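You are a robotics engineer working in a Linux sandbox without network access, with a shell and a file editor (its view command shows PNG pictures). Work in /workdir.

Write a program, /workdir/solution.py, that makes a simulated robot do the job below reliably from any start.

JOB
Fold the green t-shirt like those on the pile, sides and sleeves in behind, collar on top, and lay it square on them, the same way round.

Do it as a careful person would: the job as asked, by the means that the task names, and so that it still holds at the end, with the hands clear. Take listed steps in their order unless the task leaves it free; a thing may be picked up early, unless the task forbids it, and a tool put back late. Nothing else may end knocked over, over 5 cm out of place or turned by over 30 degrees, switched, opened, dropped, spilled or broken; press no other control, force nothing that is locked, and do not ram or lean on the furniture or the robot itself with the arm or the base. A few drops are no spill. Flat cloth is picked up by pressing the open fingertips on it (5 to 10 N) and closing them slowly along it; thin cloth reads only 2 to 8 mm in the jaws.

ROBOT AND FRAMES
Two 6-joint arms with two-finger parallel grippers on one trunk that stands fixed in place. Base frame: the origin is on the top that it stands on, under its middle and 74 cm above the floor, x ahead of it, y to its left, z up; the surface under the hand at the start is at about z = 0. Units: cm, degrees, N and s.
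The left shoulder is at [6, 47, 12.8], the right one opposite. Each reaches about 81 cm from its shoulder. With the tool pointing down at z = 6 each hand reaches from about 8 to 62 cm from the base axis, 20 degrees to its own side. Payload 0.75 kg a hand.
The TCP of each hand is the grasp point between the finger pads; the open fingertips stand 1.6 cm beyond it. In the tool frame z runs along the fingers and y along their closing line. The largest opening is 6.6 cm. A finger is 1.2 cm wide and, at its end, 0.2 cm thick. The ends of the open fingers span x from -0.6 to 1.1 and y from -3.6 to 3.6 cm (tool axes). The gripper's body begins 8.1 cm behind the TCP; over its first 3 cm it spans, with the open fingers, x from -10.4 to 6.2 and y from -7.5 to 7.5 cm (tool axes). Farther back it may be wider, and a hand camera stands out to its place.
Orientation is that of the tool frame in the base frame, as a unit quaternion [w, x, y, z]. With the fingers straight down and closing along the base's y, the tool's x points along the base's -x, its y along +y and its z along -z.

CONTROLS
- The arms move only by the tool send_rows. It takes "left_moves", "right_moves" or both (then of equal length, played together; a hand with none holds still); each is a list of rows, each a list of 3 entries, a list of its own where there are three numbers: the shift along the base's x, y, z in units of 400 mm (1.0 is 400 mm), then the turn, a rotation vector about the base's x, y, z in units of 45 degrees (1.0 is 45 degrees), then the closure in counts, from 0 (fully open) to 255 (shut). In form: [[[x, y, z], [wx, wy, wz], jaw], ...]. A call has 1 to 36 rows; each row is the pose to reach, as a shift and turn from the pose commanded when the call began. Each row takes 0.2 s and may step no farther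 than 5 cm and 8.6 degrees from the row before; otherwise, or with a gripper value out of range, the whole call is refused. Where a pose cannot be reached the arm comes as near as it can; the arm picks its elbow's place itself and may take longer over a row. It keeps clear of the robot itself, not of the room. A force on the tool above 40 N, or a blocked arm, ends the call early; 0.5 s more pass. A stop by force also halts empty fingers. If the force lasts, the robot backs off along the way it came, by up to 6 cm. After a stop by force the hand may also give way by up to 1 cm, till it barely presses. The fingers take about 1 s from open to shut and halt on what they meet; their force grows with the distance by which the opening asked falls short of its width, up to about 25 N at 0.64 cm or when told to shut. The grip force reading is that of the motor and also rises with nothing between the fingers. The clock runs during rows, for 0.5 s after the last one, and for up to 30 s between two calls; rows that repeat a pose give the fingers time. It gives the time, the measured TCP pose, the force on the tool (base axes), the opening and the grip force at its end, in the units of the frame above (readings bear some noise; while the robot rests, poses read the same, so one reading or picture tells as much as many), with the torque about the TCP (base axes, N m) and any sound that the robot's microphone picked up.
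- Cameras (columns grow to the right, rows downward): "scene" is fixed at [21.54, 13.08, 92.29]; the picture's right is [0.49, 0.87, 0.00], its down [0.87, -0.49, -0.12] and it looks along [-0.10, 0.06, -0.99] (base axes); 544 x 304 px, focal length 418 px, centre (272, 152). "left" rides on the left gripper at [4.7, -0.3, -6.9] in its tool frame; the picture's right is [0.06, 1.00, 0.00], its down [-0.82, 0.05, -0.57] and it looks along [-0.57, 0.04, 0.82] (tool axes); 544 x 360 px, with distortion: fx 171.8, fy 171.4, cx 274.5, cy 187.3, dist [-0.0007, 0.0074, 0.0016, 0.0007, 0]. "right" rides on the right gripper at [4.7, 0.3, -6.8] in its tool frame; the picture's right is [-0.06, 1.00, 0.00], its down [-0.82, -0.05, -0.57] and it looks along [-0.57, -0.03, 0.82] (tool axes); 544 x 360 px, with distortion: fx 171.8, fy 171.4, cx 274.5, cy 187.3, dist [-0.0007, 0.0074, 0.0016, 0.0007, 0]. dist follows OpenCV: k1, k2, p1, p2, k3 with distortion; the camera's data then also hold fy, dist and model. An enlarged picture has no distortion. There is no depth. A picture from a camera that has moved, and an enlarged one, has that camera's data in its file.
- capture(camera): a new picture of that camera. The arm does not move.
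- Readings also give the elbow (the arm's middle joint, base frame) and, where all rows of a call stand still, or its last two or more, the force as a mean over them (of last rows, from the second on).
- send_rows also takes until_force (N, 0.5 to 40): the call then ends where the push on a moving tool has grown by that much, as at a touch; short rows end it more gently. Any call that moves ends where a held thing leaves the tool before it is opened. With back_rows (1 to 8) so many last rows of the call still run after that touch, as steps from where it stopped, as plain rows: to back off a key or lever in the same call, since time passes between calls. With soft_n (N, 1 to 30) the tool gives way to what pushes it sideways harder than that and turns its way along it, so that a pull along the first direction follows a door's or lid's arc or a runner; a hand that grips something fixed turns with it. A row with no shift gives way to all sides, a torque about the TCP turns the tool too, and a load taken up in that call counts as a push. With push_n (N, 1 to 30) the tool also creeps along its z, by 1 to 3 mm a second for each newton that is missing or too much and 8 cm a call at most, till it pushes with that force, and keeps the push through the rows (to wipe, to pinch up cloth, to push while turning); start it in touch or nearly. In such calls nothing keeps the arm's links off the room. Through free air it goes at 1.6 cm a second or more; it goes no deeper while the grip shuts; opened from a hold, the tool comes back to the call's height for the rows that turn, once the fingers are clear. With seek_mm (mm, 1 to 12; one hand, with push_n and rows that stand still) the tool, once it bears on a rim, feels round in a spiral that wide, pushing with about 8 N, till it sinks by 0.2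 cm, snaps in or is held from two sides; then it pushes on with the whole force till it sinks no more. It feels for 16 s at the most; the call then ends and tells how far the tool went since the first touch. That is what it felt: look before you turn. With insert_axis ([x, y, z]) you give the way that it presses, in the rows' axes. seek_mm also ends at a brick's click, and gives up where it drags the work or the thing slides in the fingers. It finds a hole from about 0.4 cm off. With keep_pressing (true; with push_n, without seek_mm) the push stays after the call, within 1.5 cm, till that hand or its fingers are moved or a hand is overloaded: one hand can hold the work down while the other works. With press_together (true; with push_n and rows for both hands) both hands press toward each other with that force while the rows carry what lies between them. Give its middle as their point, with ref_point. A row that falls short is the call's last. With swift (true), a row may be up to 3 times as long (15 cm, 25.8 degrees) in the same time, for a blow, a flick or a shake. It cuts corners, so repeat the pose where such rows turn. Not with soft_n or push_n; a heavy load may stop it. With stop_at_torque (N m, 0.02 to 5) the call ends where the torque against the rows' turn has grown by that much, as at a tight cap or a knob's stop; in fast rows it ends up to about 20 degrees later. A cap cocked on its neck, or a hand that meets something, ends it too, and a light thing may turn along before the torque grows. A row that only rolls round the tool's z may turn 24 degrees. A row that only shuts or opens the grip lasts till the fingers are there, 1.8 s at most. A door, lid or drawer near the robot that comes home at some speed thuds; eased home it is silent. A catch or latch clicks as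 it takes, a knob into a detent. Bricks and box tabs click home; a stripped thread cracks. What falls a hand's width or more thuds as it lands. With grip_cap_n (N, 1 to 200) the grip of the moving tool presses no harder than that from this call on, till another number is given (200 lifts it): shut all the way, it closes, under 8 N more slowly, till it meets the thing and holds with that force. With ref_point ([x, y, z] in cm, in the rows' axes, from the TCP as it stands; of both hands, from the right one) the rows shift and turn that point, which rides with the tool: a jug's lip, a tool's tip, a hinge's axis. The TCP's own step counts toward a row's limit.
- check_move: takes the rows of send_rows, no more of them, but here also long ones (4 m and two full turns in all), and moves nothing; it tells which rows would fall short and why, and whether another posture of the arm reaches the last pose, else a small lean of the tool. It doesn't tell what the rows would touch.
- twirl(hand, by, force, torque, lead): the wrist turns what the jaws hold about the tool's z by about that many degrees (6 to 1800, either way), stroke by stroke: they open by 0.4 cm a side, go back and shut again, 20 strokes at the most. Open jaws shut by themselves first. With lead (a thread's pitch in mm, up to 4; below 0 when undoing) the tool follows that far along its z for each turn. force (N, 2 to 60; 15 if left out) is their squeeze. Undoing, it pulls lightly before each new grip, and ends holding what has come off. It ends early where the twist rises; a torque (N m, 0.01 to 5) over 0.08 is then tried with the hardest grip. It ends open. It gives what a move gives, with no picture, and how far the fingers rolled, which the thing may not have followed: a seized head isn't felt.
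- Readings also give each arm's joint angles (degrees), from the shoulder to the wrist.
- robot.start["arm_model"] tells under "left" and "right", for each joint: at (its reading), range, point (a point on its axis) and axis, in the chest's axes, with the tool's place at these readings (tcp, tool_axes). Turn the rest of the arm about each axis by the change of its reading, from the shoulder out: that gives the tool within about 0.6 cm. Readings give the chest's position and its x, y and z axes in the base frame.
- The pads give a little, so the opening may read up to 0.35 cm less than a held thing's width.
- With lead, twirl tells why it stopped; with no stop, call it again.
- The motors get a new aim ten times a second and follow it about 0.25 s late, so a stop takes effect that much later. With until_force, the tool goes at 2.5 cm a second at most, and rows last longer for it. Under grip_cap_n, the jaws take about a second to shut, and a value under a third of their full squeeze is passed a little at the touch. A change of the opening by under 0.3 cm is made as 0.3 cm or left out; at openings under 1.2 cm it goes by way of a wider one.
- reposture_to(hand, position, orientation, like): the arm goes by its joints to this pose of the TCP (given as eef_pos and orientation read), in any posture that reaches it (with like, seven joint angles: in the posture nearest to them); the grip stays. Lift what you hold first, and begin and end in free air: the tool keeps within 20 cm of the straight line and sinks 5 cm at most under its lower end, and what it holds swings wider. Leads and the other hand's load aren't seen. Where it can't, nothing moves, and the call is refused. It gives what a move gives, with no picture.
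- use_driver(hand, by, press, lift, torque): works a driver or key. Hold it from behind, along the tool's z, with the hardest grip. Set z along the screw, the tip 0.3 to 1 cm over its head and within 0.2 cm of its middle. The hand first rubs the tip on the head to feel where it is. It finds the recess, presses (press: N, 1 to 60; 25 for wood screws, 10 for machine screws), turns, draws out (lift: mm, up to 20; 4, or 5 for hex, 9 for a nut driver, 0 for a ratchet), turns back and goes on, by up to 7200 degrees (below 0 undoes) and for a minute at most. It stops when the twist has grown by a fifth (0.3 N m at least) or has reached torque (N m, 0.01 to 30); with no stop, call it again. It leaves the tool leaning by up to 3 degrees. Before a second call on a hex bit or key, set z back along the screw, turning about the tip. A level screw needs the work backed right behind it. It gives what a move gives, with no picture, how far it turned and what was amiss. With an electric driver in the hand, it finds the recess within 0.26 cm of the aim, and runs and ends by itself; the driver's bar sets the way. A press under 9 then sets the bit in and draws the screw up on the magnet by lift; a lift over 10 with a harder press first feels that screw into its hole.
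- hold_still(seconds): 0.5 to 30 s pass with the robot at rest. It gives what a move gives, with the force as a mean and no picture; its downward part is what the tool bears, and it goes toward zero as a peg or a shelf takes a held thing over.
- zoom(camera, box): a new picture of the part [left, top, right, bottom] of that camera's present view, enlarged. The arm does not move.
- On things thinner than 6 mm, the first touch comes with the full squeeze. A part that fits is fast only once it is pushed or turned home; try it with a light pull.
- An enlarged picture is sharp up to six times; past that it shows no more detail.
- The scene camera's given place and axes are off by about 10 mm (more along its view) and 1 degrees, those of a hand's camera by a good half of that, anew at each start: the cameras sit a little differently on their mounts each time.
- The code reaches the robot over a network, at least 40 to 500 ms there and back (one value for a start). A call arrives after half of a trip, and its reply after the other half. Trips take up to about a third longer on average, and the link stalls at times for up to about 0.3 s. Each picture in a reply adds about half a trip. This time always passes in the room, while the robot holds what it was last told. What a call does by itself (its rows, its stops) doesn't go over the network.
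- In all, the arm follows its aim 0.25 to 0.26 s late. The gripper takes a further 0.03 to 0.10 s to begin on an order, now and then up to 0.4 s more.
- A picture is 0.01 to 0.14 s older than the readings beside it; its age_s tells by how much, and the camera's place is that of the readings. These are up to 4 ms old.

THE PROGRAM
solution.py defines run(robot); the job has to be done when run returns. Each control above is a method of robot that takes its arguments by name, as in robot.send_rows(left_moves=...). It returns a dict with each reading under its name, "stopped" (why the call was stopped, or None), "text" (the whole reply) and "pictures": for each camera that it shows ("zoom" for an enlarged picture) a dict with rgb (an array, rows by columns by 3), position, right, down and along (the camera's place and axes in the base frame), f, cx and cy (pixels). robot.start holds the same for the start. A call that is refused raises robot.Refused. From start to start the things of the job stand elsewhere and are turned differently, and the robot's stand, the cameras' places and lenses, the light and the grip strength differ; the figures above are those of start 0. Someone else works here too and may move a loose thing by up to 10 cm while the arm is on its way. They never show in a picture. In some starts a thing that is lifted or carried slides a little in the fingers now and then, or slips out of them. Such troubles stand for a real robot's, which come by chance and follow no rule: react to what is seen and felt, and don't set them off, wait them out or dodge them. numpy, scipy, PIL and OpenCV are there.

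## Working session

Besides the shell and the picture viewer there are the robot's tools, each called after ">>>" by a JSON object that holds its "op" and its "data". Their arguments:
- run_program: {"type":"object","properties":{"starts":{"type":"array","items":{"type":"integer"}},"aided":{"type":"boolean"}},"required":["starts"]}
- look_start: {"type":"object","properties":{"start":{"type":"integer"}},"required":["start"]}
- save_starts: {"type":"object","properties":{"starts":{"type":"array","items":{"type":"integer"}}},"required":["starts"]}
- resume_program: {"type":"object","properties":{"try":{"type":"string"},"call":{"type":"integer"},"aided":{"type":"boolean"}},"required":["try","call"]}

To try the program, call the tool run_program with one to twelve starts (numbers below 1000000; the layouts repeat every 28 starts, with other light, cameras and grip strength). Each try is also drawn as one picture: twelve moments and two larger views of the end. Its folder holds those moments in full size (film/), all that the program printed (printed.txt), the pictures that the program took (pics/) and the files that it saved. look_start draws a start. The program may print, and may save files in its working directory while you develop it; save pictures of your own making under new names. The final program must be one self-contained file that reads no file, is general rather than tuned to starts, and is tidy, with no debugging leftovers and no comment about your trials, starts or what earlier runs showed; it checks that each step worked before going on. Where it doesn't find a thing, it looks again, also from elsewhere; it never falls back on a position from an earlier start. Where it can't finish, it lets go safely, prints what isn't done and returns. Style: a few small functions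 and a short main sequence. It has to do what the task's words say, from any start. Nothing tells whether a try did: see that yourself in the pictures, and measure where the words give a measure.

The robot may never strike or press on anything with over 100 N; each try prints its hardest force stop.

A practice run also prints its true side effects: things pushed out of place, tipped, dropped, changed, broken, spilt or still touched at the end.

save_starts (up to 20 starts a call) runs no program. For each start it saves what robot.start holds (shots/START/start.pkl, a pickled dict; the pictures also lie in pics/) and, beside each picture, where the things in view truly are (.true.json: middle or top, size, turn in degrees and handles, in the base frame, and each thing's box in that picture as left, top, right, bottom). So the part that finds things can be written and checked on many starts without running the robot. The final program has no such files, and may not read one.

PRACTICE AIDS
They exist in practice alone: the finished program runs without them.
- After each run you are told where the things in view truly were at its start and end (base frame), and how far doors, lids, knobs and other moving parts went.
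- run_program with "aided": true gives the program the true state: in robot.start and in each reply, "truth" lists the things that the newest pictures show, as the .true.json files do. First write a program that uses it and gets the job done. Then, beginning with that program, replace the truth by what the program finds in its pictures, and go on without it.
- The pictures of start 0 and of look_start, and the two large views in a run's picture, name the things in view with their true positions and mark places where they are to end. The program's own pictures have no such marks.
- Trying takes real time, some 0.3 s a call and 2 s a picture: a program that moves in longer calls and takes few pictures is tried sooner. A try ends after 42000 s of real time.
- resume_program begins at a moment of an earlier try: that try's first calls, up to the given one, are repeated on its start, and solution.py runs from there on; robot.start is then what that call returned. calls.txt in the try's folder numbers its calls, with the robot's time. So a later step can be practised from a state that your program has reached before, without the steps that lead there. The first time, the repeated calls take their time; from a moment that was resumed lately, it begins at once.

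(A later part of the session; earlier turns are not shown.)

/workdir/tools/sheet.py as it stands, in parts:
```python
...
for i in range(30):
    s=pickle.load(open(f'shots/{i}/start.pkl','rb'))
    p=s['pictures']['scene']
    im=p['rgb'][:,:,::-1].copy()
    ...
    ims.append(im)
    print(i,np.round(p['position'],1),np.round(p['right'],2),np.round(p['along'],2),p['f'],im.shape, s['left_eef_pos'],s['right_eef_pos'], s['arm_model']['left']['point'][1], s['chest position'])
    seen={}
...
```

View /workdir/view/sheet0.png

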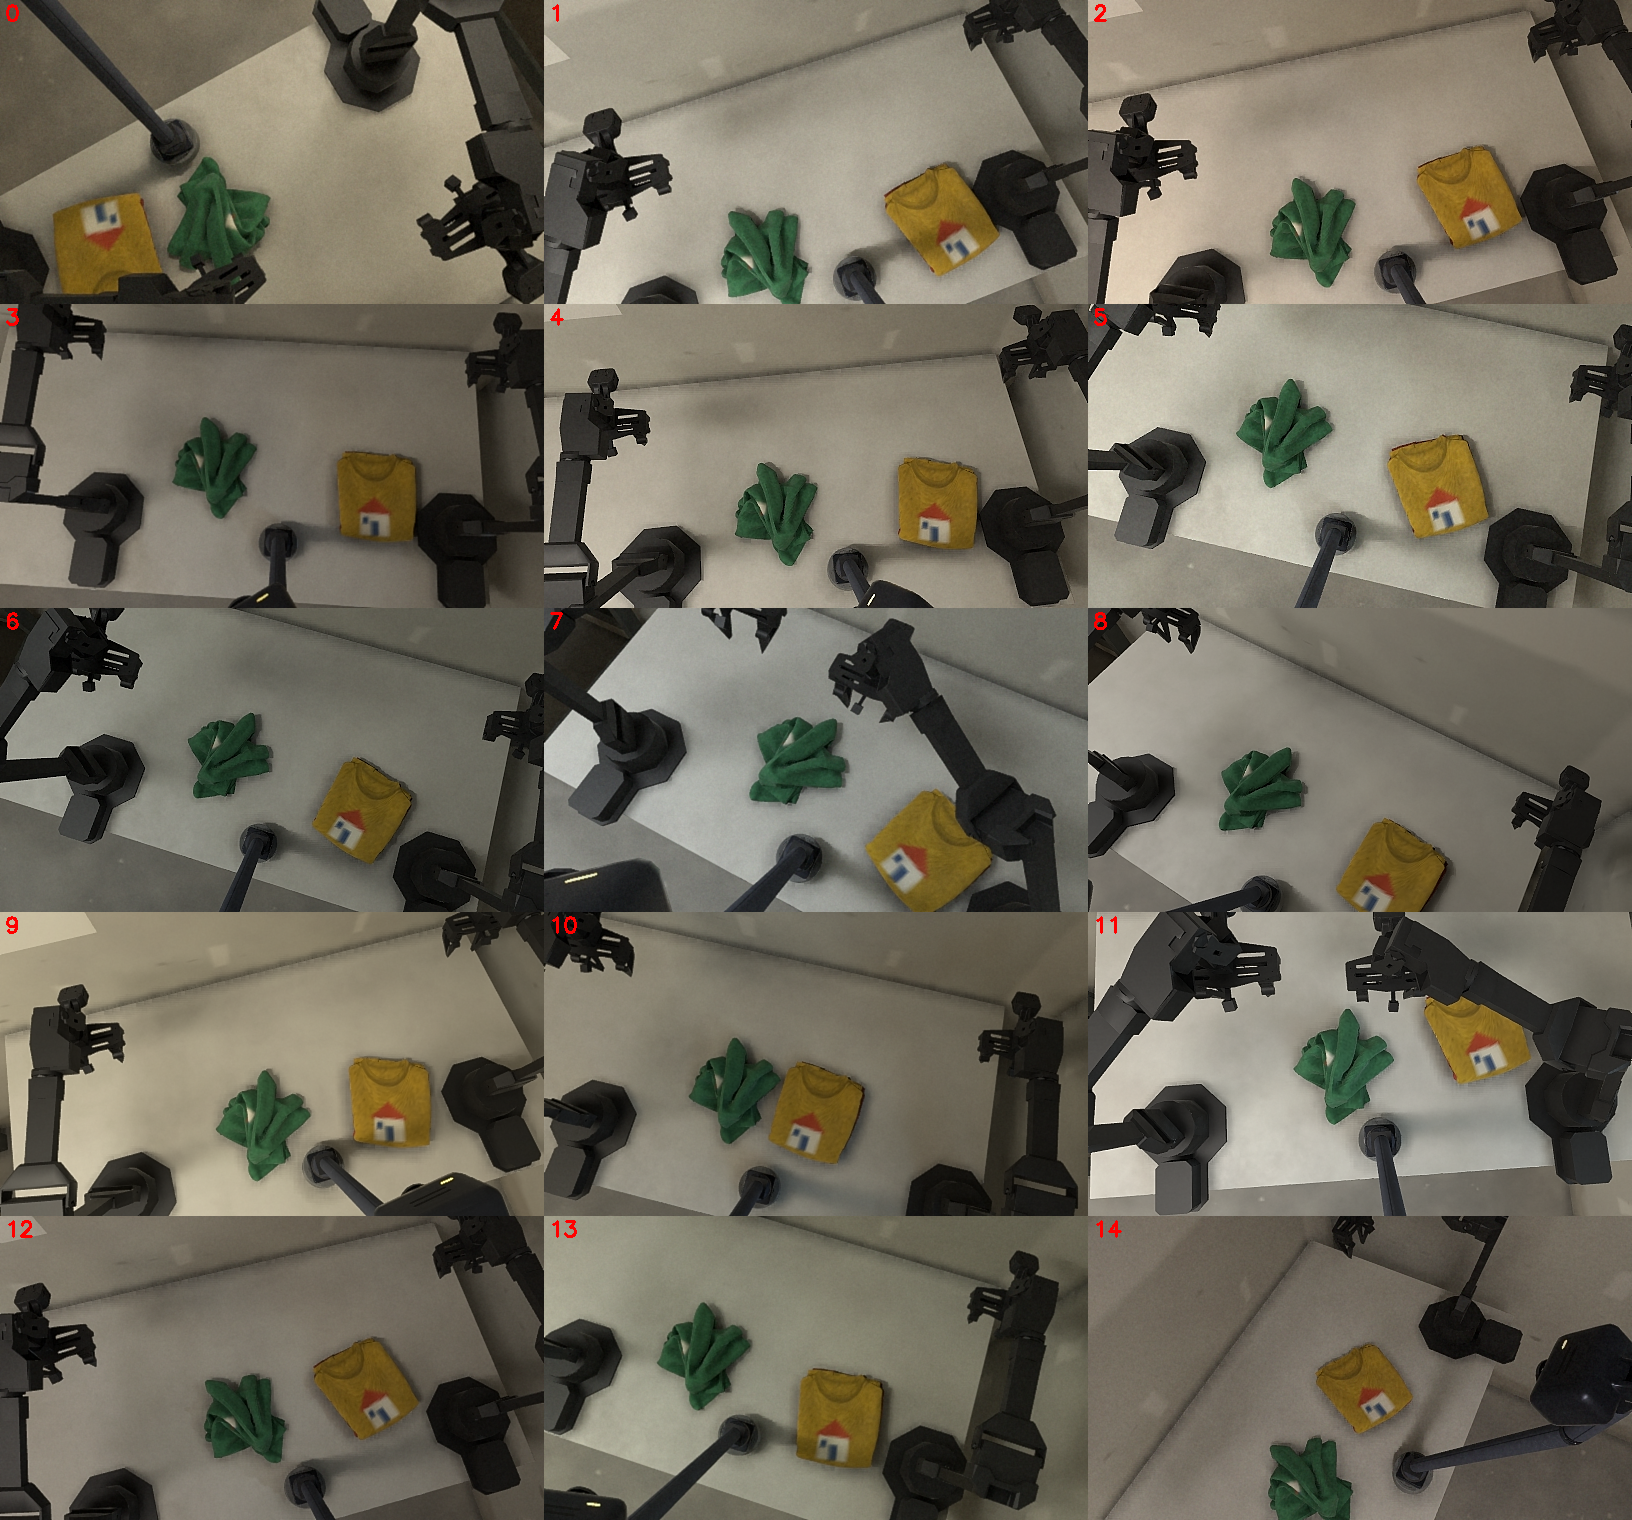

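View /workdir/view/sheet15.png

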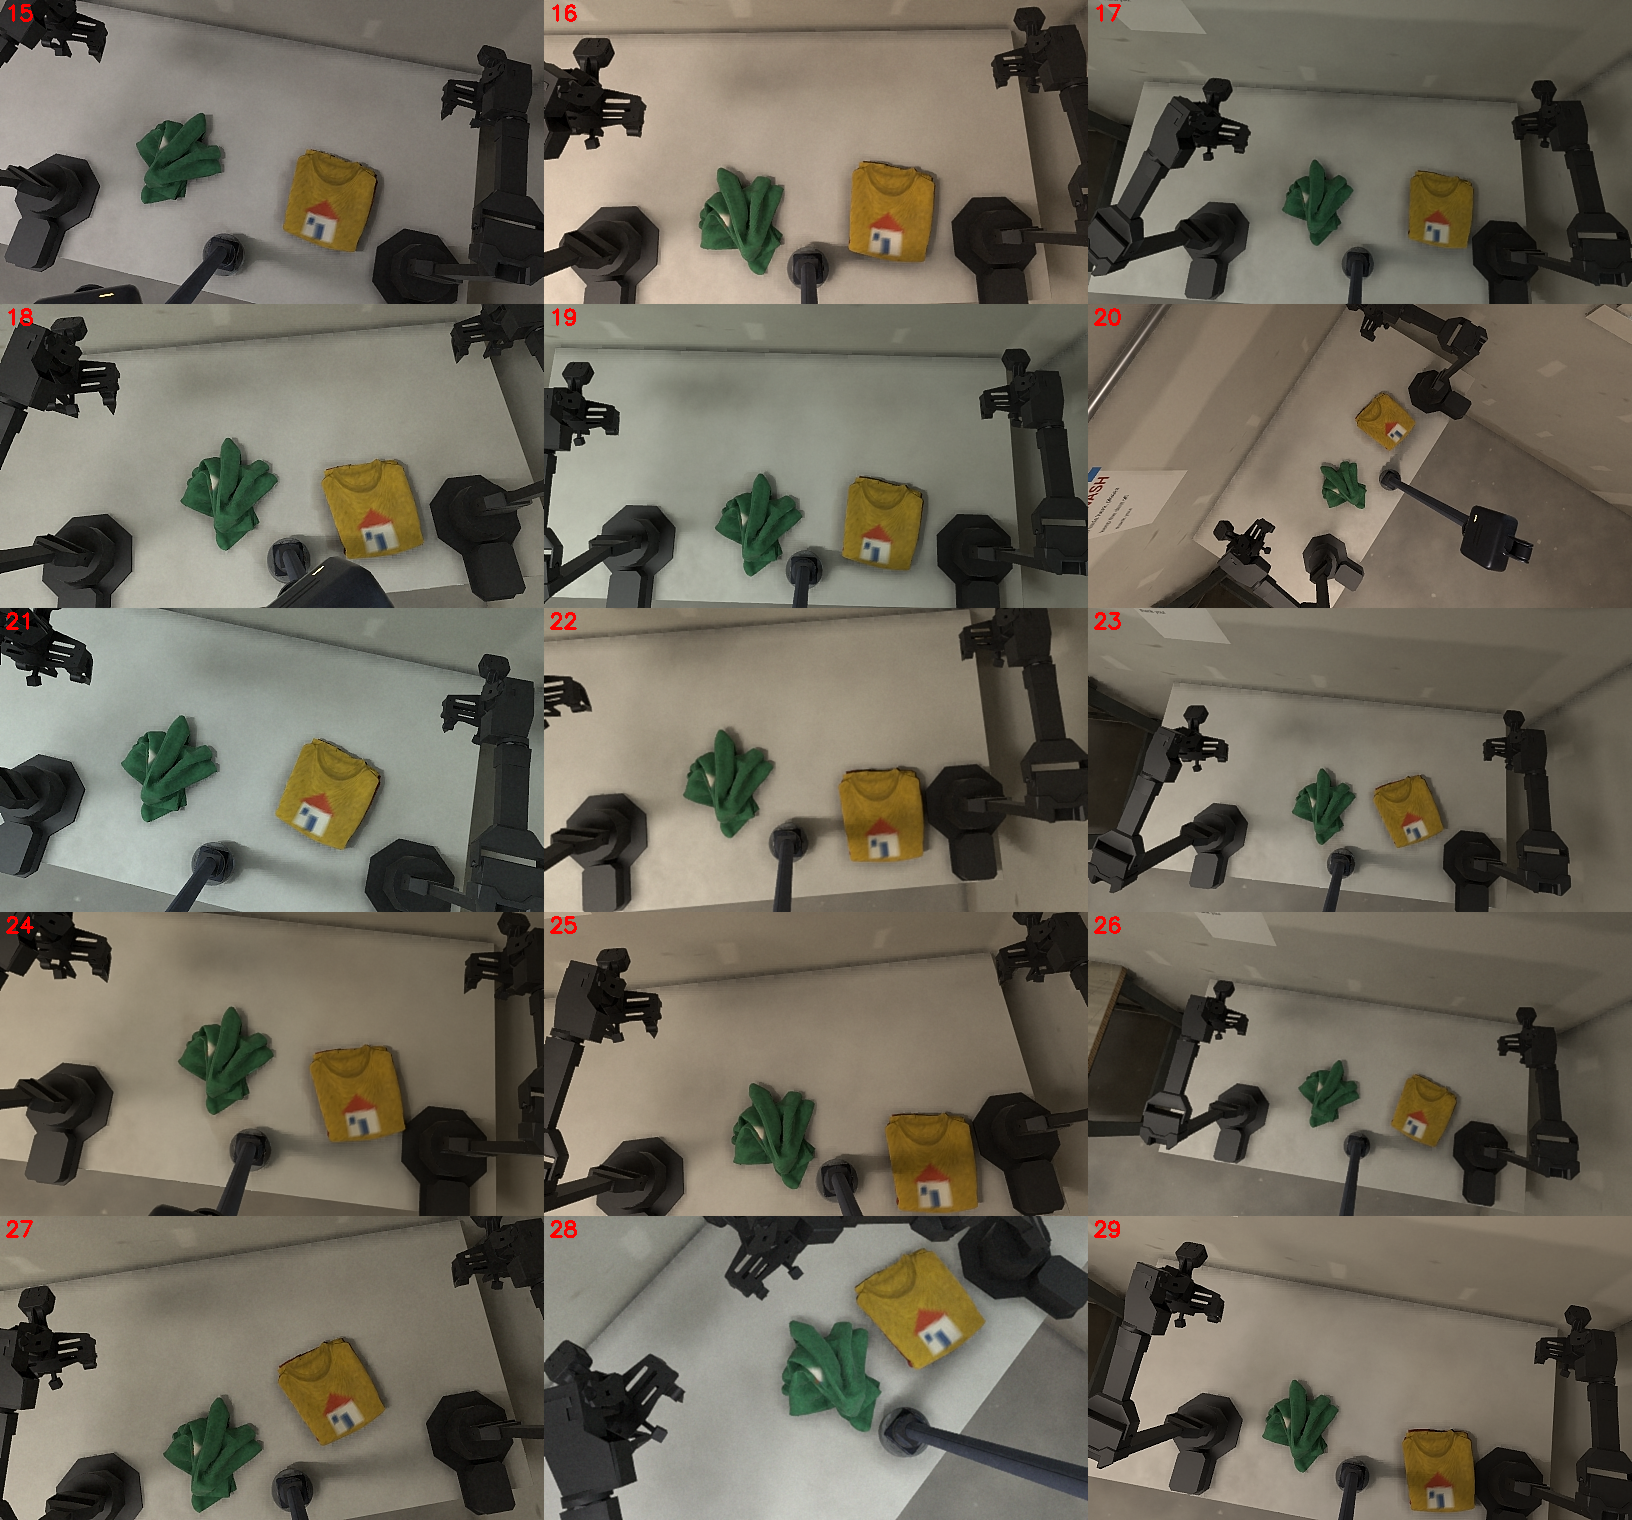

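```bash
cd /workdir; cat > tools/rect.py <<'E'
import pickle, numpy as np, cv2, json, sys
def project(p, P):
    d=P-np.asarray(p['position'])
    z=d@np.asarray(p['along']); x=d@np.asarray(p['right'])/z; y=d@np.asarray(p['down'])/z
    if 'dist' in p and p['dist'] is not None:
        k1,k2,p1,p2,k3=p['dist']; r2=x*x+y*y; s=1+k1*r2+k2*r2*r2+k3*r2**3
        x,y=x*s+2*p1*x*y+p2*(r2+2*x*x), y*s+p1*(r2+2*y*y)+2*p2*x*y
    u=p['cx']+p['f']*x; v=p['cy']+p.get('fy',p['f'])*y
    u[z<=0]=-1e4
    return u,v
def rect(p,z=0,xr=(-20,70),yr=(-70,80),s=4,grid=True):
    X,Y=np.meshgrid(np.arange(xr[1],xr[0],-1/s),np.arange(yr[1],yr[0],-1/s),indexing='ij')
    u,v=project(p,np.dstack([X,Y,np.full_like(X,z)]))
    im=cv2.remap(np.ascontiguousarray(p['rgb'][:,:,::-1]),u.astype('f4'),v.astype('f4'),cv2.INTER_LINEAR)
    if grid:
        o=im.copy()
        for x in range(int(np.ceil(xr[0]/10)*10),int(xr[1]),10):
            r=int((xr[1]-x)*s); cv2.line(o,(0,r),(im.shape[1],r),(255,255,0),1); cv2.putText(im,str(x),(0,r),0,0.4,(0,255,255),1)
        for y in range(int(np.ceil(yr[0]/10)*10),int(yr[1]),10):
            c=int((yr[1]-y)*s); cv2.line(o,(c,0),(c,im.shape[0]),(255,255,0),1); cv2.putText(im,str(y),(c,10),0,0.4,(0,255,255),1)
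        im=cv2.addWeighted(im,0.8,o,0.2,0)
    return im
if __name__=='__main__':
    ims=[]
    for i in map(int,sys.argv[1:]):
        s=pickle.load(open(f'shots/{i}/start.pkl','rb'))
        im=rect(s['pictures']['scene'],s=3.5); cv2.putText(im,str(i),(25,40),0,0.7,(0,0,255),2); ims.append(im)
    cv2.imwrite('view/rect.png',np.vstack([np.hstack(ims[r:r+3]) for r in range(0,len(ims),3)]))
E
python3 tools/rect.py 0 1 3 5 7 10 11 14 17 20 23 25 26 27 28
```

```text
(no output)
```

View /workdir/view/rect.png

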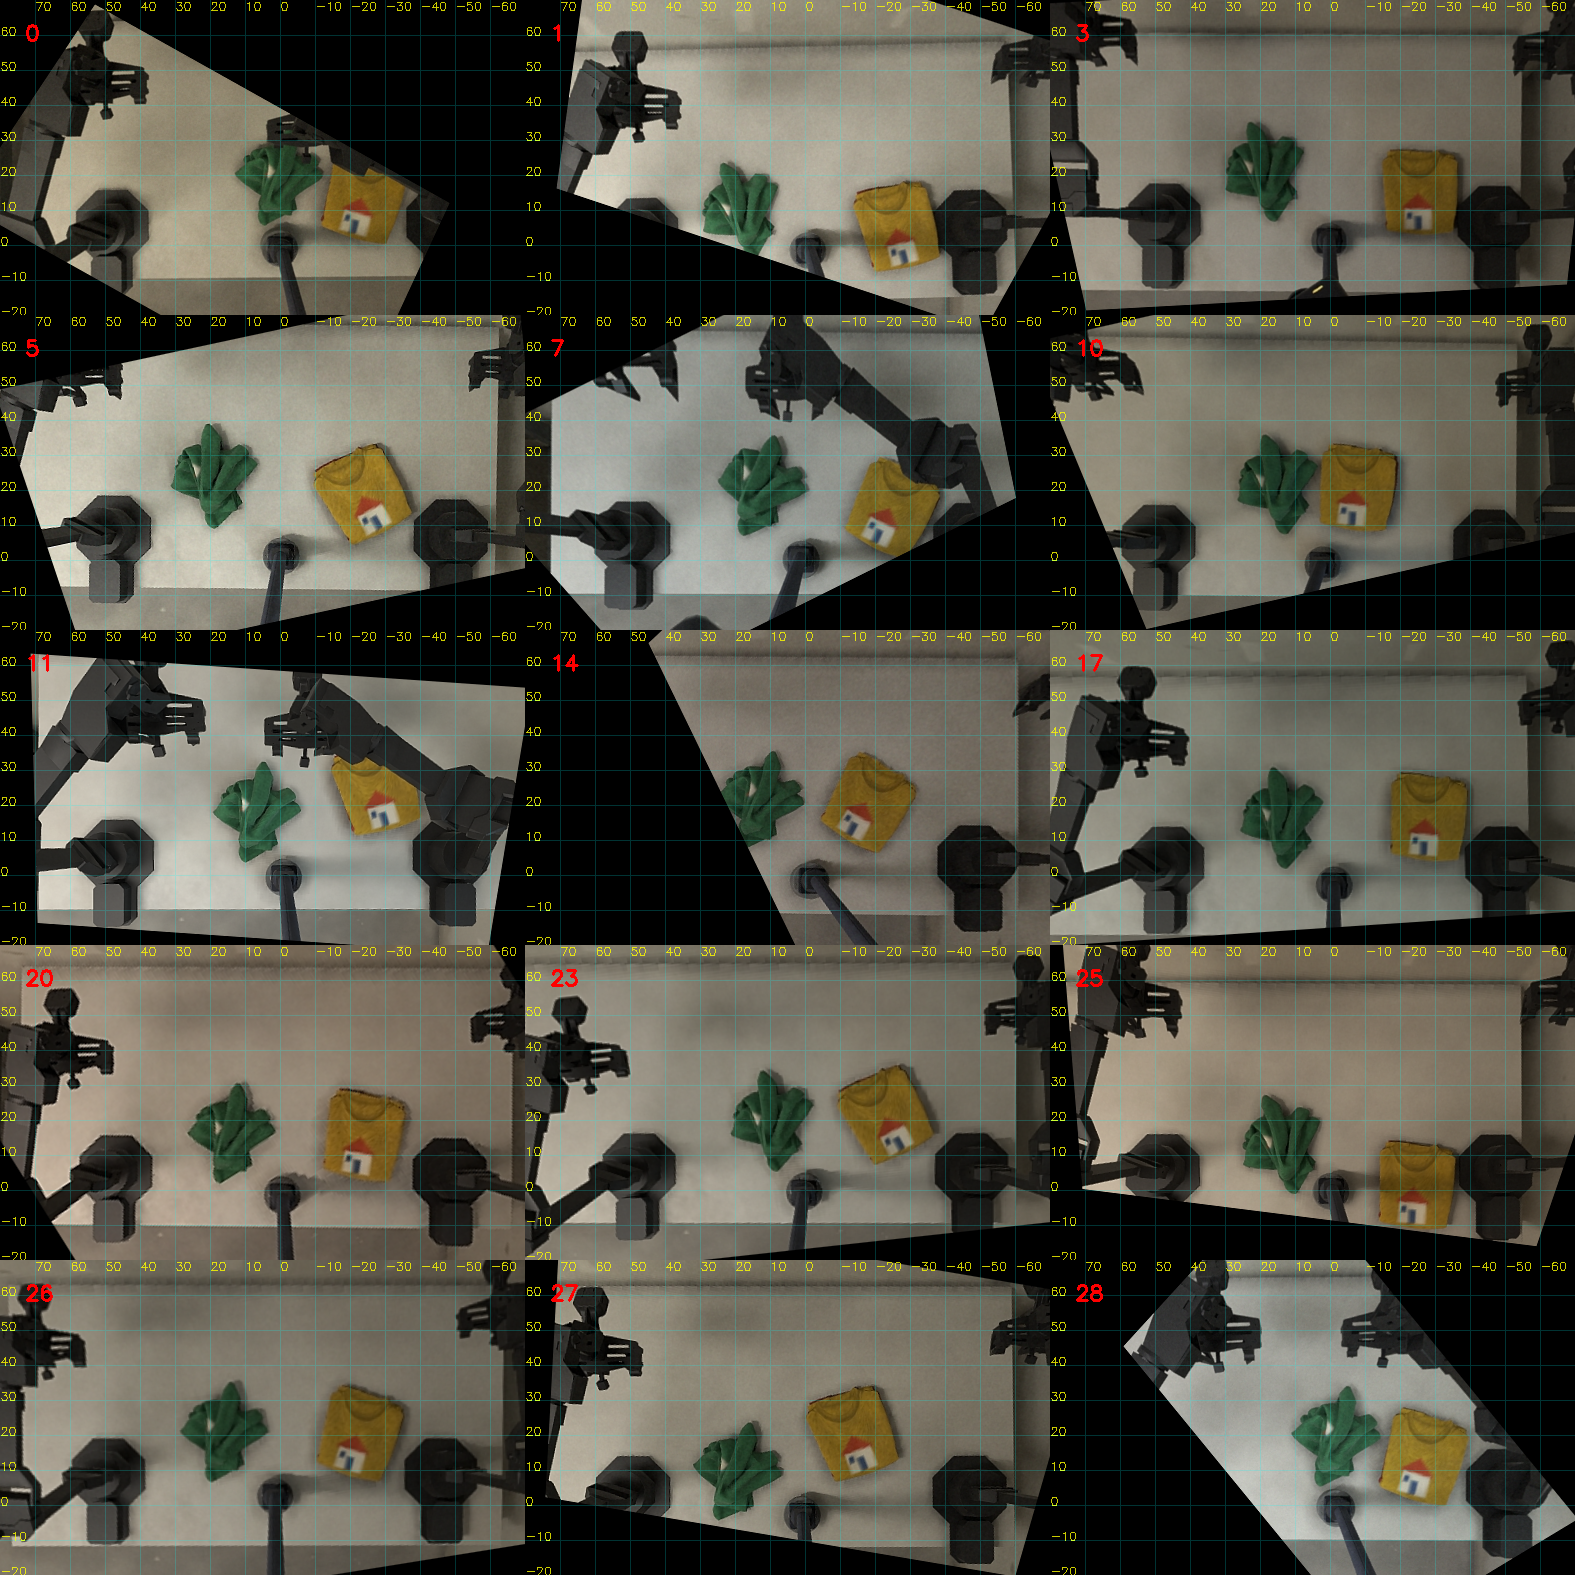

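```bash
cd /workdir; cat > solution.py <<'E'
import numpy as np, cv2, time, pickle
from scipy.spatial.transform import Rotation as R, Slerp
def quat(q): return R.from_quat([q[1],q[2],q[3],q[0]])
DOWN=R.from_matrix(np.diag([-1.,1,-1]))
class Bot:
    def __init__(s,robot):
        s.r=robot; s.last=robot.start
        s.p={h:np.array(robot.start[h+'_eef_pos'],float) for h in('left','right')}
        s.q={h:quat(robot.start[h+'_orientation']) for h in('left','right')}
        s.j={'left':0,'right':0}
    def move(s,step=4.0,n=None,**kw):
        tg={h:kw.pop(h) for h in('left','right') if h in kw}
        N=1
        for h,(p,q,j) in tg.items():
            N=max(N,int(np.ceil(np.linalg.norm(np.array(p)-s.p[h])/step)),int(np.ceil(np.degrees((q*s.q[h].inv()).magnitude())/8)))
        N=n or N
        a={}
        for h,(p,q,j) in tg.items():
            d=np.array(p)-s.p[h]; w=np.degrees((q*s.q[h].inv()).as_rotvec())
            a[h+'_moves']=[[list(d*k/N/40),list(w*k/N/45),int(round(s.j[h]+(j-s.j[h])*k/N))] for k in range(1,N+1)]
        t=time.time()
        o=s.r.send_rows(**a,**kw)
        for h,(p,q,j) in tg.items():
            s.p[h]=np.array(p,float); s.q[h]=q; s.j[h]=j
            if o['stopped']: s.p[h]=np.array(o[h+'_eef_pos'])
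        print('---- real',round(time.time()-t,1),'rows',N,{h:v[0] for h,v in tg.items()},list(o['pictures']) if o.get('pictures') else None); print(o['text'])
        print([k for k in o if k not in s.r.start], o.get('truth'))
        s.last=o
        return o
def run(robot):
    b=Bot(robot)
    g=[t for t in robot.start['truth'] if 'green' in t['name']][0]
    print(g)
    c=np.array(g['own_corners'][3])
    b.move(left=([c[0]+3,c[1],15],DOWN,0))
    robot.capture(camera='left')
    robot.zoom(camera='scene',box=[150,100,300,230])
    b.move(left=([c[0]+3,c[1],6],DOWN,0))
    b.move(left=([c[0]+3,c[1],0],DOWN,0),step=1,until_force=5)
    b.move(left=(b.p['left'],DOWN,255),n=6,push_n=6)
    b.move(left=([25,15,25],DOWN,255))
    o=robot.capture(camera='scene'); print(o['text'],o['truth'])
    b.move(left=([30,15,50],DOWN,255),right=([35,-35,30],R.from_euler('x',70,degrees=True)*DOWN,0))
    robot.capture(camera='scene')
    o=robot.capture(camera='right'); print(o['text'],o['truth'])
E
```

```text
(no output)
```

>>> {"op": "run_program", "data": {"starts": [3], "aided": true}}

```text
start 3: the program ran to its end; ended at 23 s after 11 calls; force stops 0; side effects: child tee is still touched; picture: runs/004_start3/film.png
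truly, at the start (base frame, cm): green t-shirt middle [20.1, 19.0, 2.6], its own corners (two of the hem, then the upper outer ends) [[23.3, 13.9, 0.6], [18.2, 15.8, 0.2], [23.3, 20.5, 0.1], [5.7, 16.5, 0.7]], the middle of its top edge [15.7, 22.3, 0.2], 20% lying open; folded yellow t-shirt middle [13.9, -25.1, 3.1], turned -90.0 degrees; folded red t-shirt middle [14.8, -26.0, 1.0], turned -93.0 degrees
truly, at the end (base frame, cm): green t-shirt middle [27.6, 17.4, 11.6], its own corners (two of the hem, then the upper outer ends) [[23.7, 14.3, 0.7], [18.9, 16.3, 0.2], [23.4, 20.6, 0.1], [24.8, 15.8, 36.4]], the middle of its top edge [28.1, 15.9, 12.3], 14% lying open; folded yellow t-shirt middle [13.9, -25.1, 3.1], turned -90.0 degrees; folded red t-shirt middle [14.8, -26.0, 1.0], turned -93.0 degrees
re': [14.8, -26.0, 1.0], 'size': [21.5, 24.4, 2.1], 'yaw': -93.0, 'tilt': 0, 'foot_top_z': [-0.2, 2.2]}]
---- real 42.5 rows 9 {'left': [30, 15, 50], 'right': [35, -35, 30]} None
time: 21.6
left_eef_pos: [27.66, 15.15, 37.26]
left_orientation: [0.004, 0.0, 1.0, 0.005]
left_wrist_force: [-3.3, 5.1, -5.3]
left_torque: [-0.15, -0.02, -0.03]
left_gripper_width: 0.44
left_grip_force: 33.1
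left_joint angles: [56.2, 16.1, 0.0, 38.8, -0.9, 125.3, 55.6]
left_elbow: [13.8, 35.32, 40.0]
left hand out of reach, approached as far as the arm can: row 5 (row 5: joint 5 at its end (1 is at the shoulder); short by 1.0 cm and 0.0 degrees)
right_eef_pos: [37.54, -40.24, 25.4]
right_orientation: [-0.005, 0.006, 0.944, 0.329]
right_wrist_force: [4.9, 0.7, 0.8]
right_torque: [-0.07, -0.1, -0.04]
right_gripper_width: 6.6
right_grip_force: 0.1
right_joint angles: [-10.1, -7.1, 0.0, 101.4, 37.7, 93.1, -9.8]
right_elbow: [8.19, -47.39, 43.32]
left joints allow a turn about the tool's z of: [230.0, -120.0]
right joints allow a turn about the tool's z of: [180.0, -160.0]
chest position: [-0.01, -0.0, 12.8]
chest axes: [[1.0, 0.0, 0.0], [0.0, 1.0, 0.0], [0.0, 0.0, 1.0]]
['left hand out of reach, approached as far as the arm can', "left joints allow a turn about the tool's z of", "right joints allow a turn about the tool's z of"] [{'name': 'green t-shirt', 'centre': [27.6, 17.4, 11.6], 'corners': [[18.8, 27.3, 1.0], [24.3, 7.2, 5.9], [33.1, 9.6, 12.1], [34.2, 23.0, 0.4]], 'top_z': 37.1, 'own_corners': [[23.7, 14.1, 0.7], [18.9, 16.3, 0.2], [23.4, 20.6, 0.1], [24.8, 15.7, 36.3]], 'lies_open': 0.14, 'neck': [28.1, 15.9, 12.2]}, {'name': 'folded yellow t-shirt', 'centre': [13.9, -25.1, 3.1], 'size': [21.5, 24.4, 2.1], 'yaw': -90.0, 'tilt': 0, 'foot_top_z': [2.1, 4.1]}, {'name': 'folded red t-shirt', 'centre': [14.8, -26.0, 1.0], 'size': [21.5, 24.4, 2.1], 'yaw': -93.0, 'tilt': 0, 'foot_top_z': [-0.2, 2.2]}]
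taken [{'name': 'green t-shirt', 'centre': [27.6, 17.4, 11.6], 'corners': [[18.8, 27.2, 1.0], [24.3, 7.3, 6.0], [33.1, 9.6, 12.2], [34.2, 23.0, 0.4]], 'top_z': 37.2, 'own_corners': [[23.7, 14.3, 0.7], [18.9, 16.3, 0.2], [23.4, 20.6, 0.1], [24.8, 15.8, 36.4]], 'lies_open': 0.14, 'neck': [28.2, 15.9, 12.3]}, {'name': 'folded yellow t-shirt', 'centre': [13.9, -25.1, 3.1], 'size': [21.5, 24.4, 2.1], 'yaw': -90.0, 'tilt': 0, 'foot_top_z': [2.1, 4.1]}, {'name': 'folded red t-shirt', 'centre': [14.8, -26.0, 1.0], 'size': [21.5, 24.4, 2.1], 'yaw': -93.0, 'tilt': 0, 'foot_top_z': [-0.2, 2.2]}]
```

```bash
cd /workdir/runs/004_start3; ls -la . pics film; cat calls.txt; grep -v "^\[" printed.txt | cut -c1-250 | grep -v chest | head -150
```

```text
.:
total 780
drwxr-xr-x 4 agent agent   4096 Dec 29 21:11 .
drwxr-xr-x 4 agent agent   4096 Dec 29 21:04 ..
-rw-r--r-- 1 agent agent    193 Jan  1  1970 calls.txt
drwxr-xr-x 2 agent agent   4096 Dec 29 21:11 film
-rw-r--r-- 1 agent agent 761737 Jan  1  1970 film.png
drwxr-xr-x 2 agent agent   4096 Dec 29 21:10 pics
-rw-r--r-- 1 agent agent  10858 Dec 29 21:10 printed.txt
-rw-r--r-- 1 agent agent   2211 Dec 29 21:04 solution.py

film:
total 2176
drwxr-xr-x 2 agent agent   4096 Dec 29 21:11 .
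drwxr-xr-x 4 agent agent   4096 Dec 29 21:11 ..
-rw-r--r-- 1 agent agent 193179 Jan  1  1970 00_0s.png
-rw-r--r-- 1 agent agent 193179 Jan  1  1970 01_0s.png
-rw-r--r-- 1 agent agent 149009 Jan  1  1970 02_5s.png
-rw-r--r-- 1 agent agent 149009 Jan  1  1970 03_5s.png
-rw-r--r-- 1 agent agent 148462 Jan  1  1970 04_17s.png
-rw-r--r-- 1 agent agent 148462 Jan  1  1970 05_17s.png
-rw-r--r-- 1 agent agent 197426 Jan  1  1970 06_20s.png
-rw-r--r-- 1 agent agent 197426 Jan  1  1970 07_20s.png
-rw-r--r-- 1 agent agent 202184 Jan  1  1970 08_22s.png
-rw-r--r-- 1 agent agent 202184 Jan  1  1970 09_22s.png
-rw-r--r-- 1 agent agent 202121 Jan  1  1970 10_23s.png
-rw-r--r-- 1 agent agent 202121 Jan  1  1970 11_23s.png

pics:
total 1912
drwxr-xr-x 2 agent agent   4096 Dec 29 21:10 .
drwxr-xr-x 4 agent agent   4096 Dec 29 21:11 ..
-rw-r--r-- 1 agent agent    271 Jan  1  1970 000_left.json
-rw-r--r-- 1 agent agent 283413 Jan  1  1970 000_left.png
-rw-r--r-- 1 agent agent    274 Jan  1  1970 000_right.json
-rw-r--r-- 1 agent agent 217406 Jan  1  1970 000_right.png
-rw-r--r-- 1 agent agent    192 Jan  1  1970 000_scene.json
-rw-r--r-- 1 agent agent 219812 Jan  1  1970 000_scene.png
-rw-r--r-- 1 agent agent    271 Jan  1  1970 002_left.json
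-rw-r--r-- 1 agent agent 289443 Jan  1  1970 002_left.png
-rw-r--r-- 1 agent agent    191 Jan  1  1970 003_zoom.json
-rw-r--r-- 1 agent agent 213668 Jan  1  1970 003_zoom.png
-rw-r--r-- 1 agent agent    192 Jan  1  1970 010_scene.json
-rw-r--r-- 1 agent agent 221794 Jan  1  1970 010_scene.png
-rw-r--r-- 1 agent agent    192 Jan  1  1970 012_scene.json
-rw-r--r-- 1 agent agent 223119 Jan  1  1970 012_scene.png
-rw-r--r-- 1 agent agent    272 Jan  1  1970 013_right.json
-rw-r--r-- 1 agent agent 228503 Jan  1  1970 013_right.png
1 2.9 s send_rows
2 3.5 s capture
3 3.9 s zoom
4 5.3 s send_rows
5 8.3 s send_rows
6 16.9 s send_rows
7 19.4 s send_rows
8 19.7 s capture
9 21.6 s send_rows
10 21.9 s capture
11 22.4 s capture
{'name': 'green t-shirt', 'centre': [20.1, 19.0, 2.6], 'corners': [[14.8, 29.8, 0.3], [5.6, 15.3, 0.8], [25.4, 7.2, 0.5], [33.2, 21.8, 2.9]], 'top_z': 8.0, 'own_corners': [[23.3, 13.9, 0.6], [18.2, 15.8, 0.2], [23.3, 20.5, 0.1], [5.7, 16.5, 0.7]], 'l
---- real 8.2 rows 11 {'left': [np.float64(8.7), np.float64(16.5), 15]} None
time: 2.9
left_eef_pos: [8.44, 17.31, 15.22]
left_orientation: [0.005, -0.001, 1.0, 0.012]
left_wrist_force: [-0.6, 3.3, -1.0]
left_torque: [0.13, 0.0, -0.05]
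left_gripper_width: 6.6
left_grip_force: 0.1
left_joint angles: [85.7, -8.6, 0.0, 114.5, -0.6, 75.5, 86.0]
left_elbow: [6.09, 45.61, 43.42]
right_eef_pos: [39.54, -46.9, 20.32]
right_orientation: [-0.007, -0.003, 1.0, 0.002]
right_wrist_force: [0.7, 0.1, 1.2]
right_torque: [0.0, 0.07, 0.02]
right_gripper_width: 6.6
right_grip_force: 0.0
right_joint angles: [0.1, -3.8, 0.0, 99.2, 0.2, 85.4, -0.3]
right_elbow: [10.0, -47.0, 43.1]
left joints allow a turn about the tool's z of: [260.0, -90.0]
---- real 3.3 rows 3 {'left': [np.float64(8.7), np.float64(16.5), 6]} None
time: 5.3
left_eef_pos: [8.5, 16.53, 6.44]
left_orientation: [0.006, 0.001, 1.0, 0.004]
left_wrist_force: [-0.3, 0.6, 2.8]
left_torque: [0.07, 0.05, 0.05]
left_gripper_width: 6.6
left_grip_force: 0.0
left_joint angles: [85.7, -0.6, 0.0, 123.9, -0.8, 57.2, 86.0]
left_elbow: [6.4, 41.39, 42.9]
right_eef_pos: [39.54, -46.9, 20.31]
right_orientation: [-0.007, -0.003, 1.0, 0.002]
right_wrist_force: [0.6, 1.0, 0.3]
right_torque: [-0.02, 0.06, -0.03]
right_gripper_width: 6.6
right_grip_force: 0.0
right_joint angles: [0.1, -3.8, 0.0, 99.2, 0.2, 85.4, -0.3]
right_elbow: [10.0, -47.0, 43.1]
left joints allow a turn about the tool's z of: [260.0, -90.0]
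---- real 22.9 rows 6 {'left': [np.float64(8.7), np.float64(16.5), 0]} None
time: 8.3
left_eef_pos: [8.54, 16.45, 2.14]
left_orientation: [0.006, -0.001, 1.0, 0.0]
left_wrist_force: [-0.1, -2.4, 2.7]
left_torque: [-0.28, -0.02, -0.06]
left_gripper_width: 6.6
left_grip_force: 0.0
left_joint angles: [85.7, 4.7, 0.0, 127.4, -0.9, 47.9, 86.3]
left_elbow: [6.61, 38.61, 42.22]
right_eef_pos: [39.53, -46.9, 20.31]
right_orientation: [-0.007, -0.003, 1.0, 0.002]
right_wrist_force: [0.8, 0.5, 0.3]
right_torque: [0.01, 0.05, 0.02]
right_gripper_width: 6.6
right_grip_force: 0.1
right_joint angles: [0.1, -3.8, 0.0, 99.2, 0.2, 85.4, -0.3]
right_elbow: [9.9, -47.0, 43.1]
left joints allow a turn about the tool's z of: [260.0, -80.0]
stopped in row 6 (left hand): the force on the tool changed by as much as was asked; the commanded pose now lies on the row's line, as far along as the tool got
---- real 175.1 rows 6 {'left': array([ 8.54, 16.45,  2.14])} None
time: 16.9
left_eef_pos: [8.55, 16.37, 2.07]
left_orientation: [0.006, -0.002, 1.0, -0.002]
left_wrist_force: [-0.3, 0.6, 6.1]
left_mean force: [0.08, -0.61, 7.33]
left_torque: [-0.2, 0.07, 0.01]
left_gripper_width: 0.46
left_grip_force: 33.0
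left_joint angles: [85.7, 4.7, 0.0, 127.5, -0.9, 47.5, 86.4]
left_elbow: [6.61, 38.61, 42.22]
right_eef_pos: [39.53, -46.89, 20.3]
right_orientation: [-0.007, -0.003, 1.0, 0.002]
right_wrist_force: [0.8, -0.1, 1.0]
right_mean force: [0.45, 0.02, 0.19]
right_torque: [-0.01, 0.04, -0.02]
right_gripper_width: 6.6
right_grip_force: 0.0
right_joint angles: [0.1, -3.8, 0.0, 99.3, 0.2, 85.4, -0.3]
right_elbow: [9.9, -47.0, 43.1]
left joints allow a turn about the tool's z of: [260.0, -80.0]
---- real 57.8 rows 8 {'left': [25, 15, 25]} None
time: 19.4
left_eef_pos: [24.86, 15.17, 24.07]
left_orientation: [0.006, -0.001, 1.0, 0.006]
left_wrist_force: [-2.6, 3.9, -2.4]
left_torque: [-0.1, -0.11, 0.0]
left_gripper_width: 0.44
left_grip_force: 33.1
left_joint angles: [59.8, 2.2, 0.0, 84.9, -0.9, 93.1, 59.8]
left_elbow: [9.6, 40.79, 42.5]
right_eef_pos: [39.53, -46.89, 20.3]
right_orientation: [-0.007, -0.003, 1.0, 0.002]
right_wrist_force: [0.1, 0.5, 0.5]
right_torque: [0.02, 0.01, -0.03]
right_gripper_width: 6.6
right_grip_force: 0.0
right_joint angles: [0.1, -3.8, 0.0, 99.3, 0.2, 85.3, -0.3]
right_elbow: [9.9, -47.0, 43.1]
left joints allow a turn about the tool's z of: [230.0, -110.0]
taken [{'name': 'green t-shirt', 'centre': [25.2, 17.7, 6.0], 'corners': [[19.3, 29.5, 0.1], [15.9, 17.6, 0.6], [27.6, 6.5, 1.1], [34.6, 21.9, 0.4]], 'top_z': 23.9, 'own_corners': [[23.8, 14.0, 0.5], [18.9, 16.3, 0.2], [23.3, 20.5, 0.1], [22.1, 15.9,
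---- real 42.5 rows 9 {'left': [30, 15, 50], 'right': [35, -35, 30]} None
time: 21.6
left_eef_pos: [27.66, 15.15, 37.26]
left_orientation: [0.004, 0.0, 1.0, 0.005]
left_wrist_force: [-3.3, 5.1, -5.3]
left_torque: [-0.15, -0.02, -0.03]
left_gripper_width: 0.44
left_grip_force: 33.1
left_joint angles: [56.2, 16.1, 0.0, 38.8, -0.9, 125.3, 55.6]
left_elbow: [13.8, 35.32, 40.0]
left hand out of reach, approached as far as the arm can: row 5 (row 5: joint 5 at its end (1 is at the shoulder); short by 1.0 cm and 0.0 degrees)
right_eef_pos: [37.54, -40.24, 25.4]
right_orientation: [-0.005, 0.006, 0.944, 0.329]
right_wrist_force: [4.9, 0.7, 0.8]
right_torque: [-0.07, -0.1, -0.04]
right_gripper_width: 6.6
right_grip_force: 0.1
right_joint angles: [-10.1, -7.1, 0.0, 101.4, 37.7, 93.1, -9.8]
right_elbow: [8.19, -47.39, 43.32]
left joints allow a turn about the tool's z of: [230.0, -120.0]
right joints allow a turn about the tool's z of: [180.0, -160.0]
taken [{'name': 'green t-shirt', 'centre': [27.6, 17.4, 11.6], 'corners': [[18.8, 27.2, 1.0], [24.3, 7.3, 6.0], [33.1, 9.6, 12.2], [34.2, 23.0, 0.4]], 'top_z': 37.2, 'own_corners': [[23.7, 14.3, 0.7], [18.9, 16.3, 0.2], [23.4, 20.6, 0.1], [24.8, 15.8
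```

View /workdir/runs/004_start3/film.png

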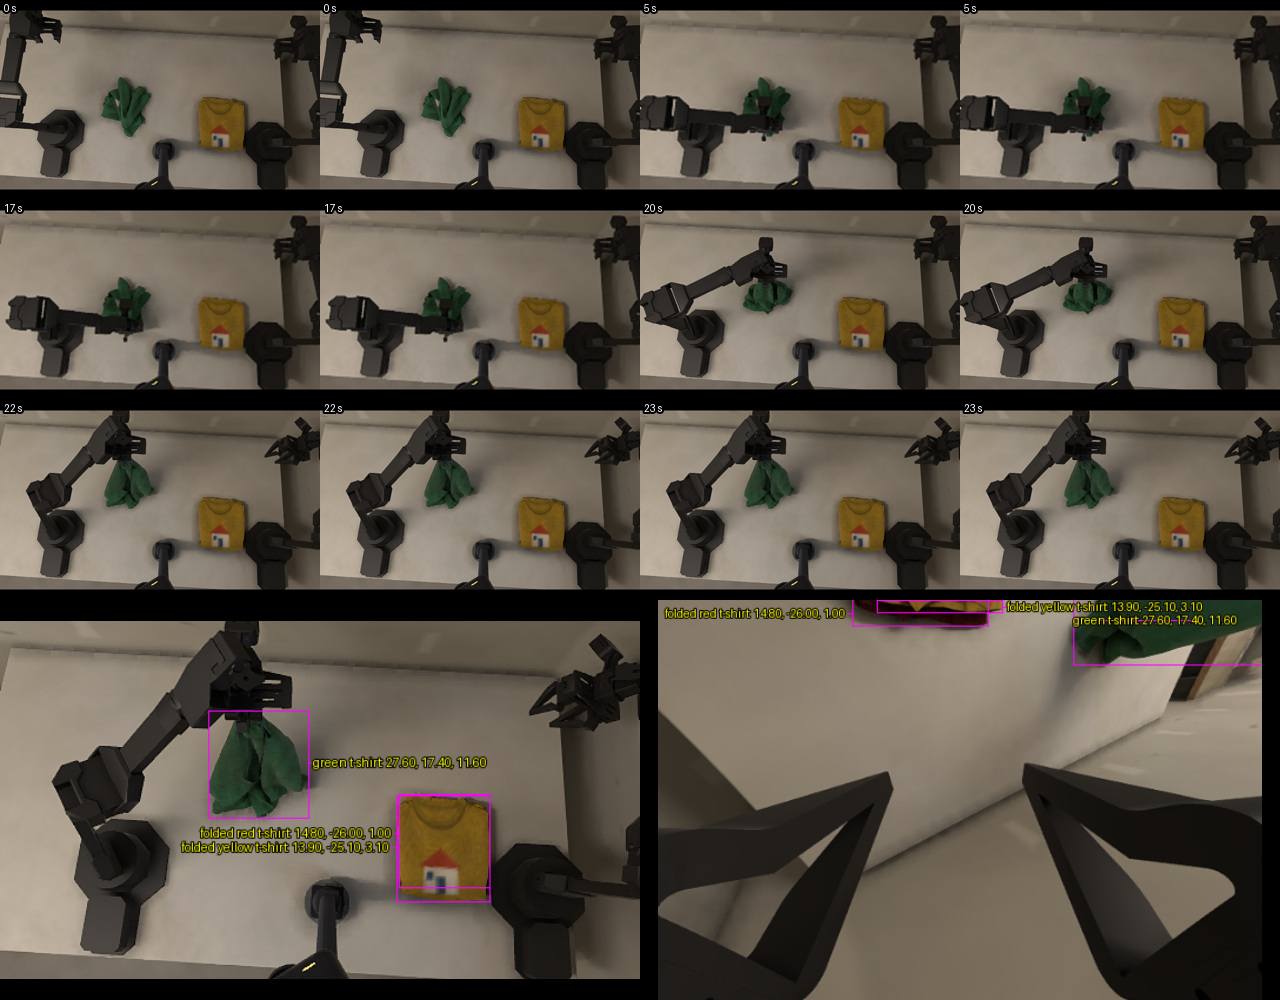

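```bash
which gcc cc g++ clang tcc rustc go as ld node java; python3 -V; python3 -m pip list 2>/dev/null; lscpu | grep -E "Model name|Flags" | cut -c1-900
```

```text
Python 3.13.15which: no gcc in (/usr/local/sbin:/usr/local/bin:/usr/sbin:/usr/bin:/sbin:/bin)
which: no cc in (/usr/local/sbin:/usr/local/bin:/usr/sbin:/usr/bin:/sbin:/bin)
which: no g++ in (/usr/local/sbin:/usr/local/bin:/usr/sbin:/usr/bin:/sbin:/bin)
which: no clang in (/usr/local/sbin:/usr/local/bin:/usr/sbin:/usr/bin:/sbin:/bin)
which: no tcc in (/usr/local/sbin:/usr/local/bin:/usr/sbin:/usr/bin:/sbin:/bin)
which: no rustc in (/usr/local/sbin:/usr/local/bin:/usr/sbin:/usr/bin:/sbin:/bin)
which: no go in (/usr/local/sbin:/usr/local/bin:/usr/sbin:/usr/bin:/sbin:/bin)
which: no as in (/usr/local/sbin:/usr/local/bin:/usr/sbin:/usr/bin:/sbin:/bin)
which: no ld in (/usr/local/sbin:/usr/local/bin:/usr/sbin:/usr/bin:/sbin:/bin)
which: no node in (/usr/local/sbin:/usr/local/bin:/usr/sbin:/usr/bin:/sbin:/bin)
which: no java in (/usr/local/sbin:/usr/local/bin:/usr/sbin:/usr/bin:/sbin:/bin)
bash: lscpu: command not found
```

```bash
cd /workdir/runs/004_start3/pics; python3 -c "
import cv2,numpy as np
a=[cv2.imread(f) for f in ['002_left.png','003_zoom.png','012_scene.png','013_right.png']]
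print([x.shape for x in a])
H=max(x.shape[0] for x in a);W=max(x.shape[1] for x in a)
a=[cv2.copyMakeBorder(x,0,H-x.shape[0],0,W-x.shape[1],0) for x in a]
cv2.imwrite('/workdir/view/a.png',np.vstack([np.hstack(a[:2]),np.hstack(a[2:])]))
"; cat 003_zoom.json
```

```text
[(360, 544, 3), (304, 544, 3), (304, 544, 3), (360, 544, 3)]
{"position": [-5.13, 1.51, 111.91], "right": [0.0538, -0.9985, 0.0], "down": [-0.9646, -0.052, -0.2584], "along": [0.258, 0.0139, -0.966], "f": 976.6, "cx": 381.9, "cy": 121.6, "age_s": 0.04}
```

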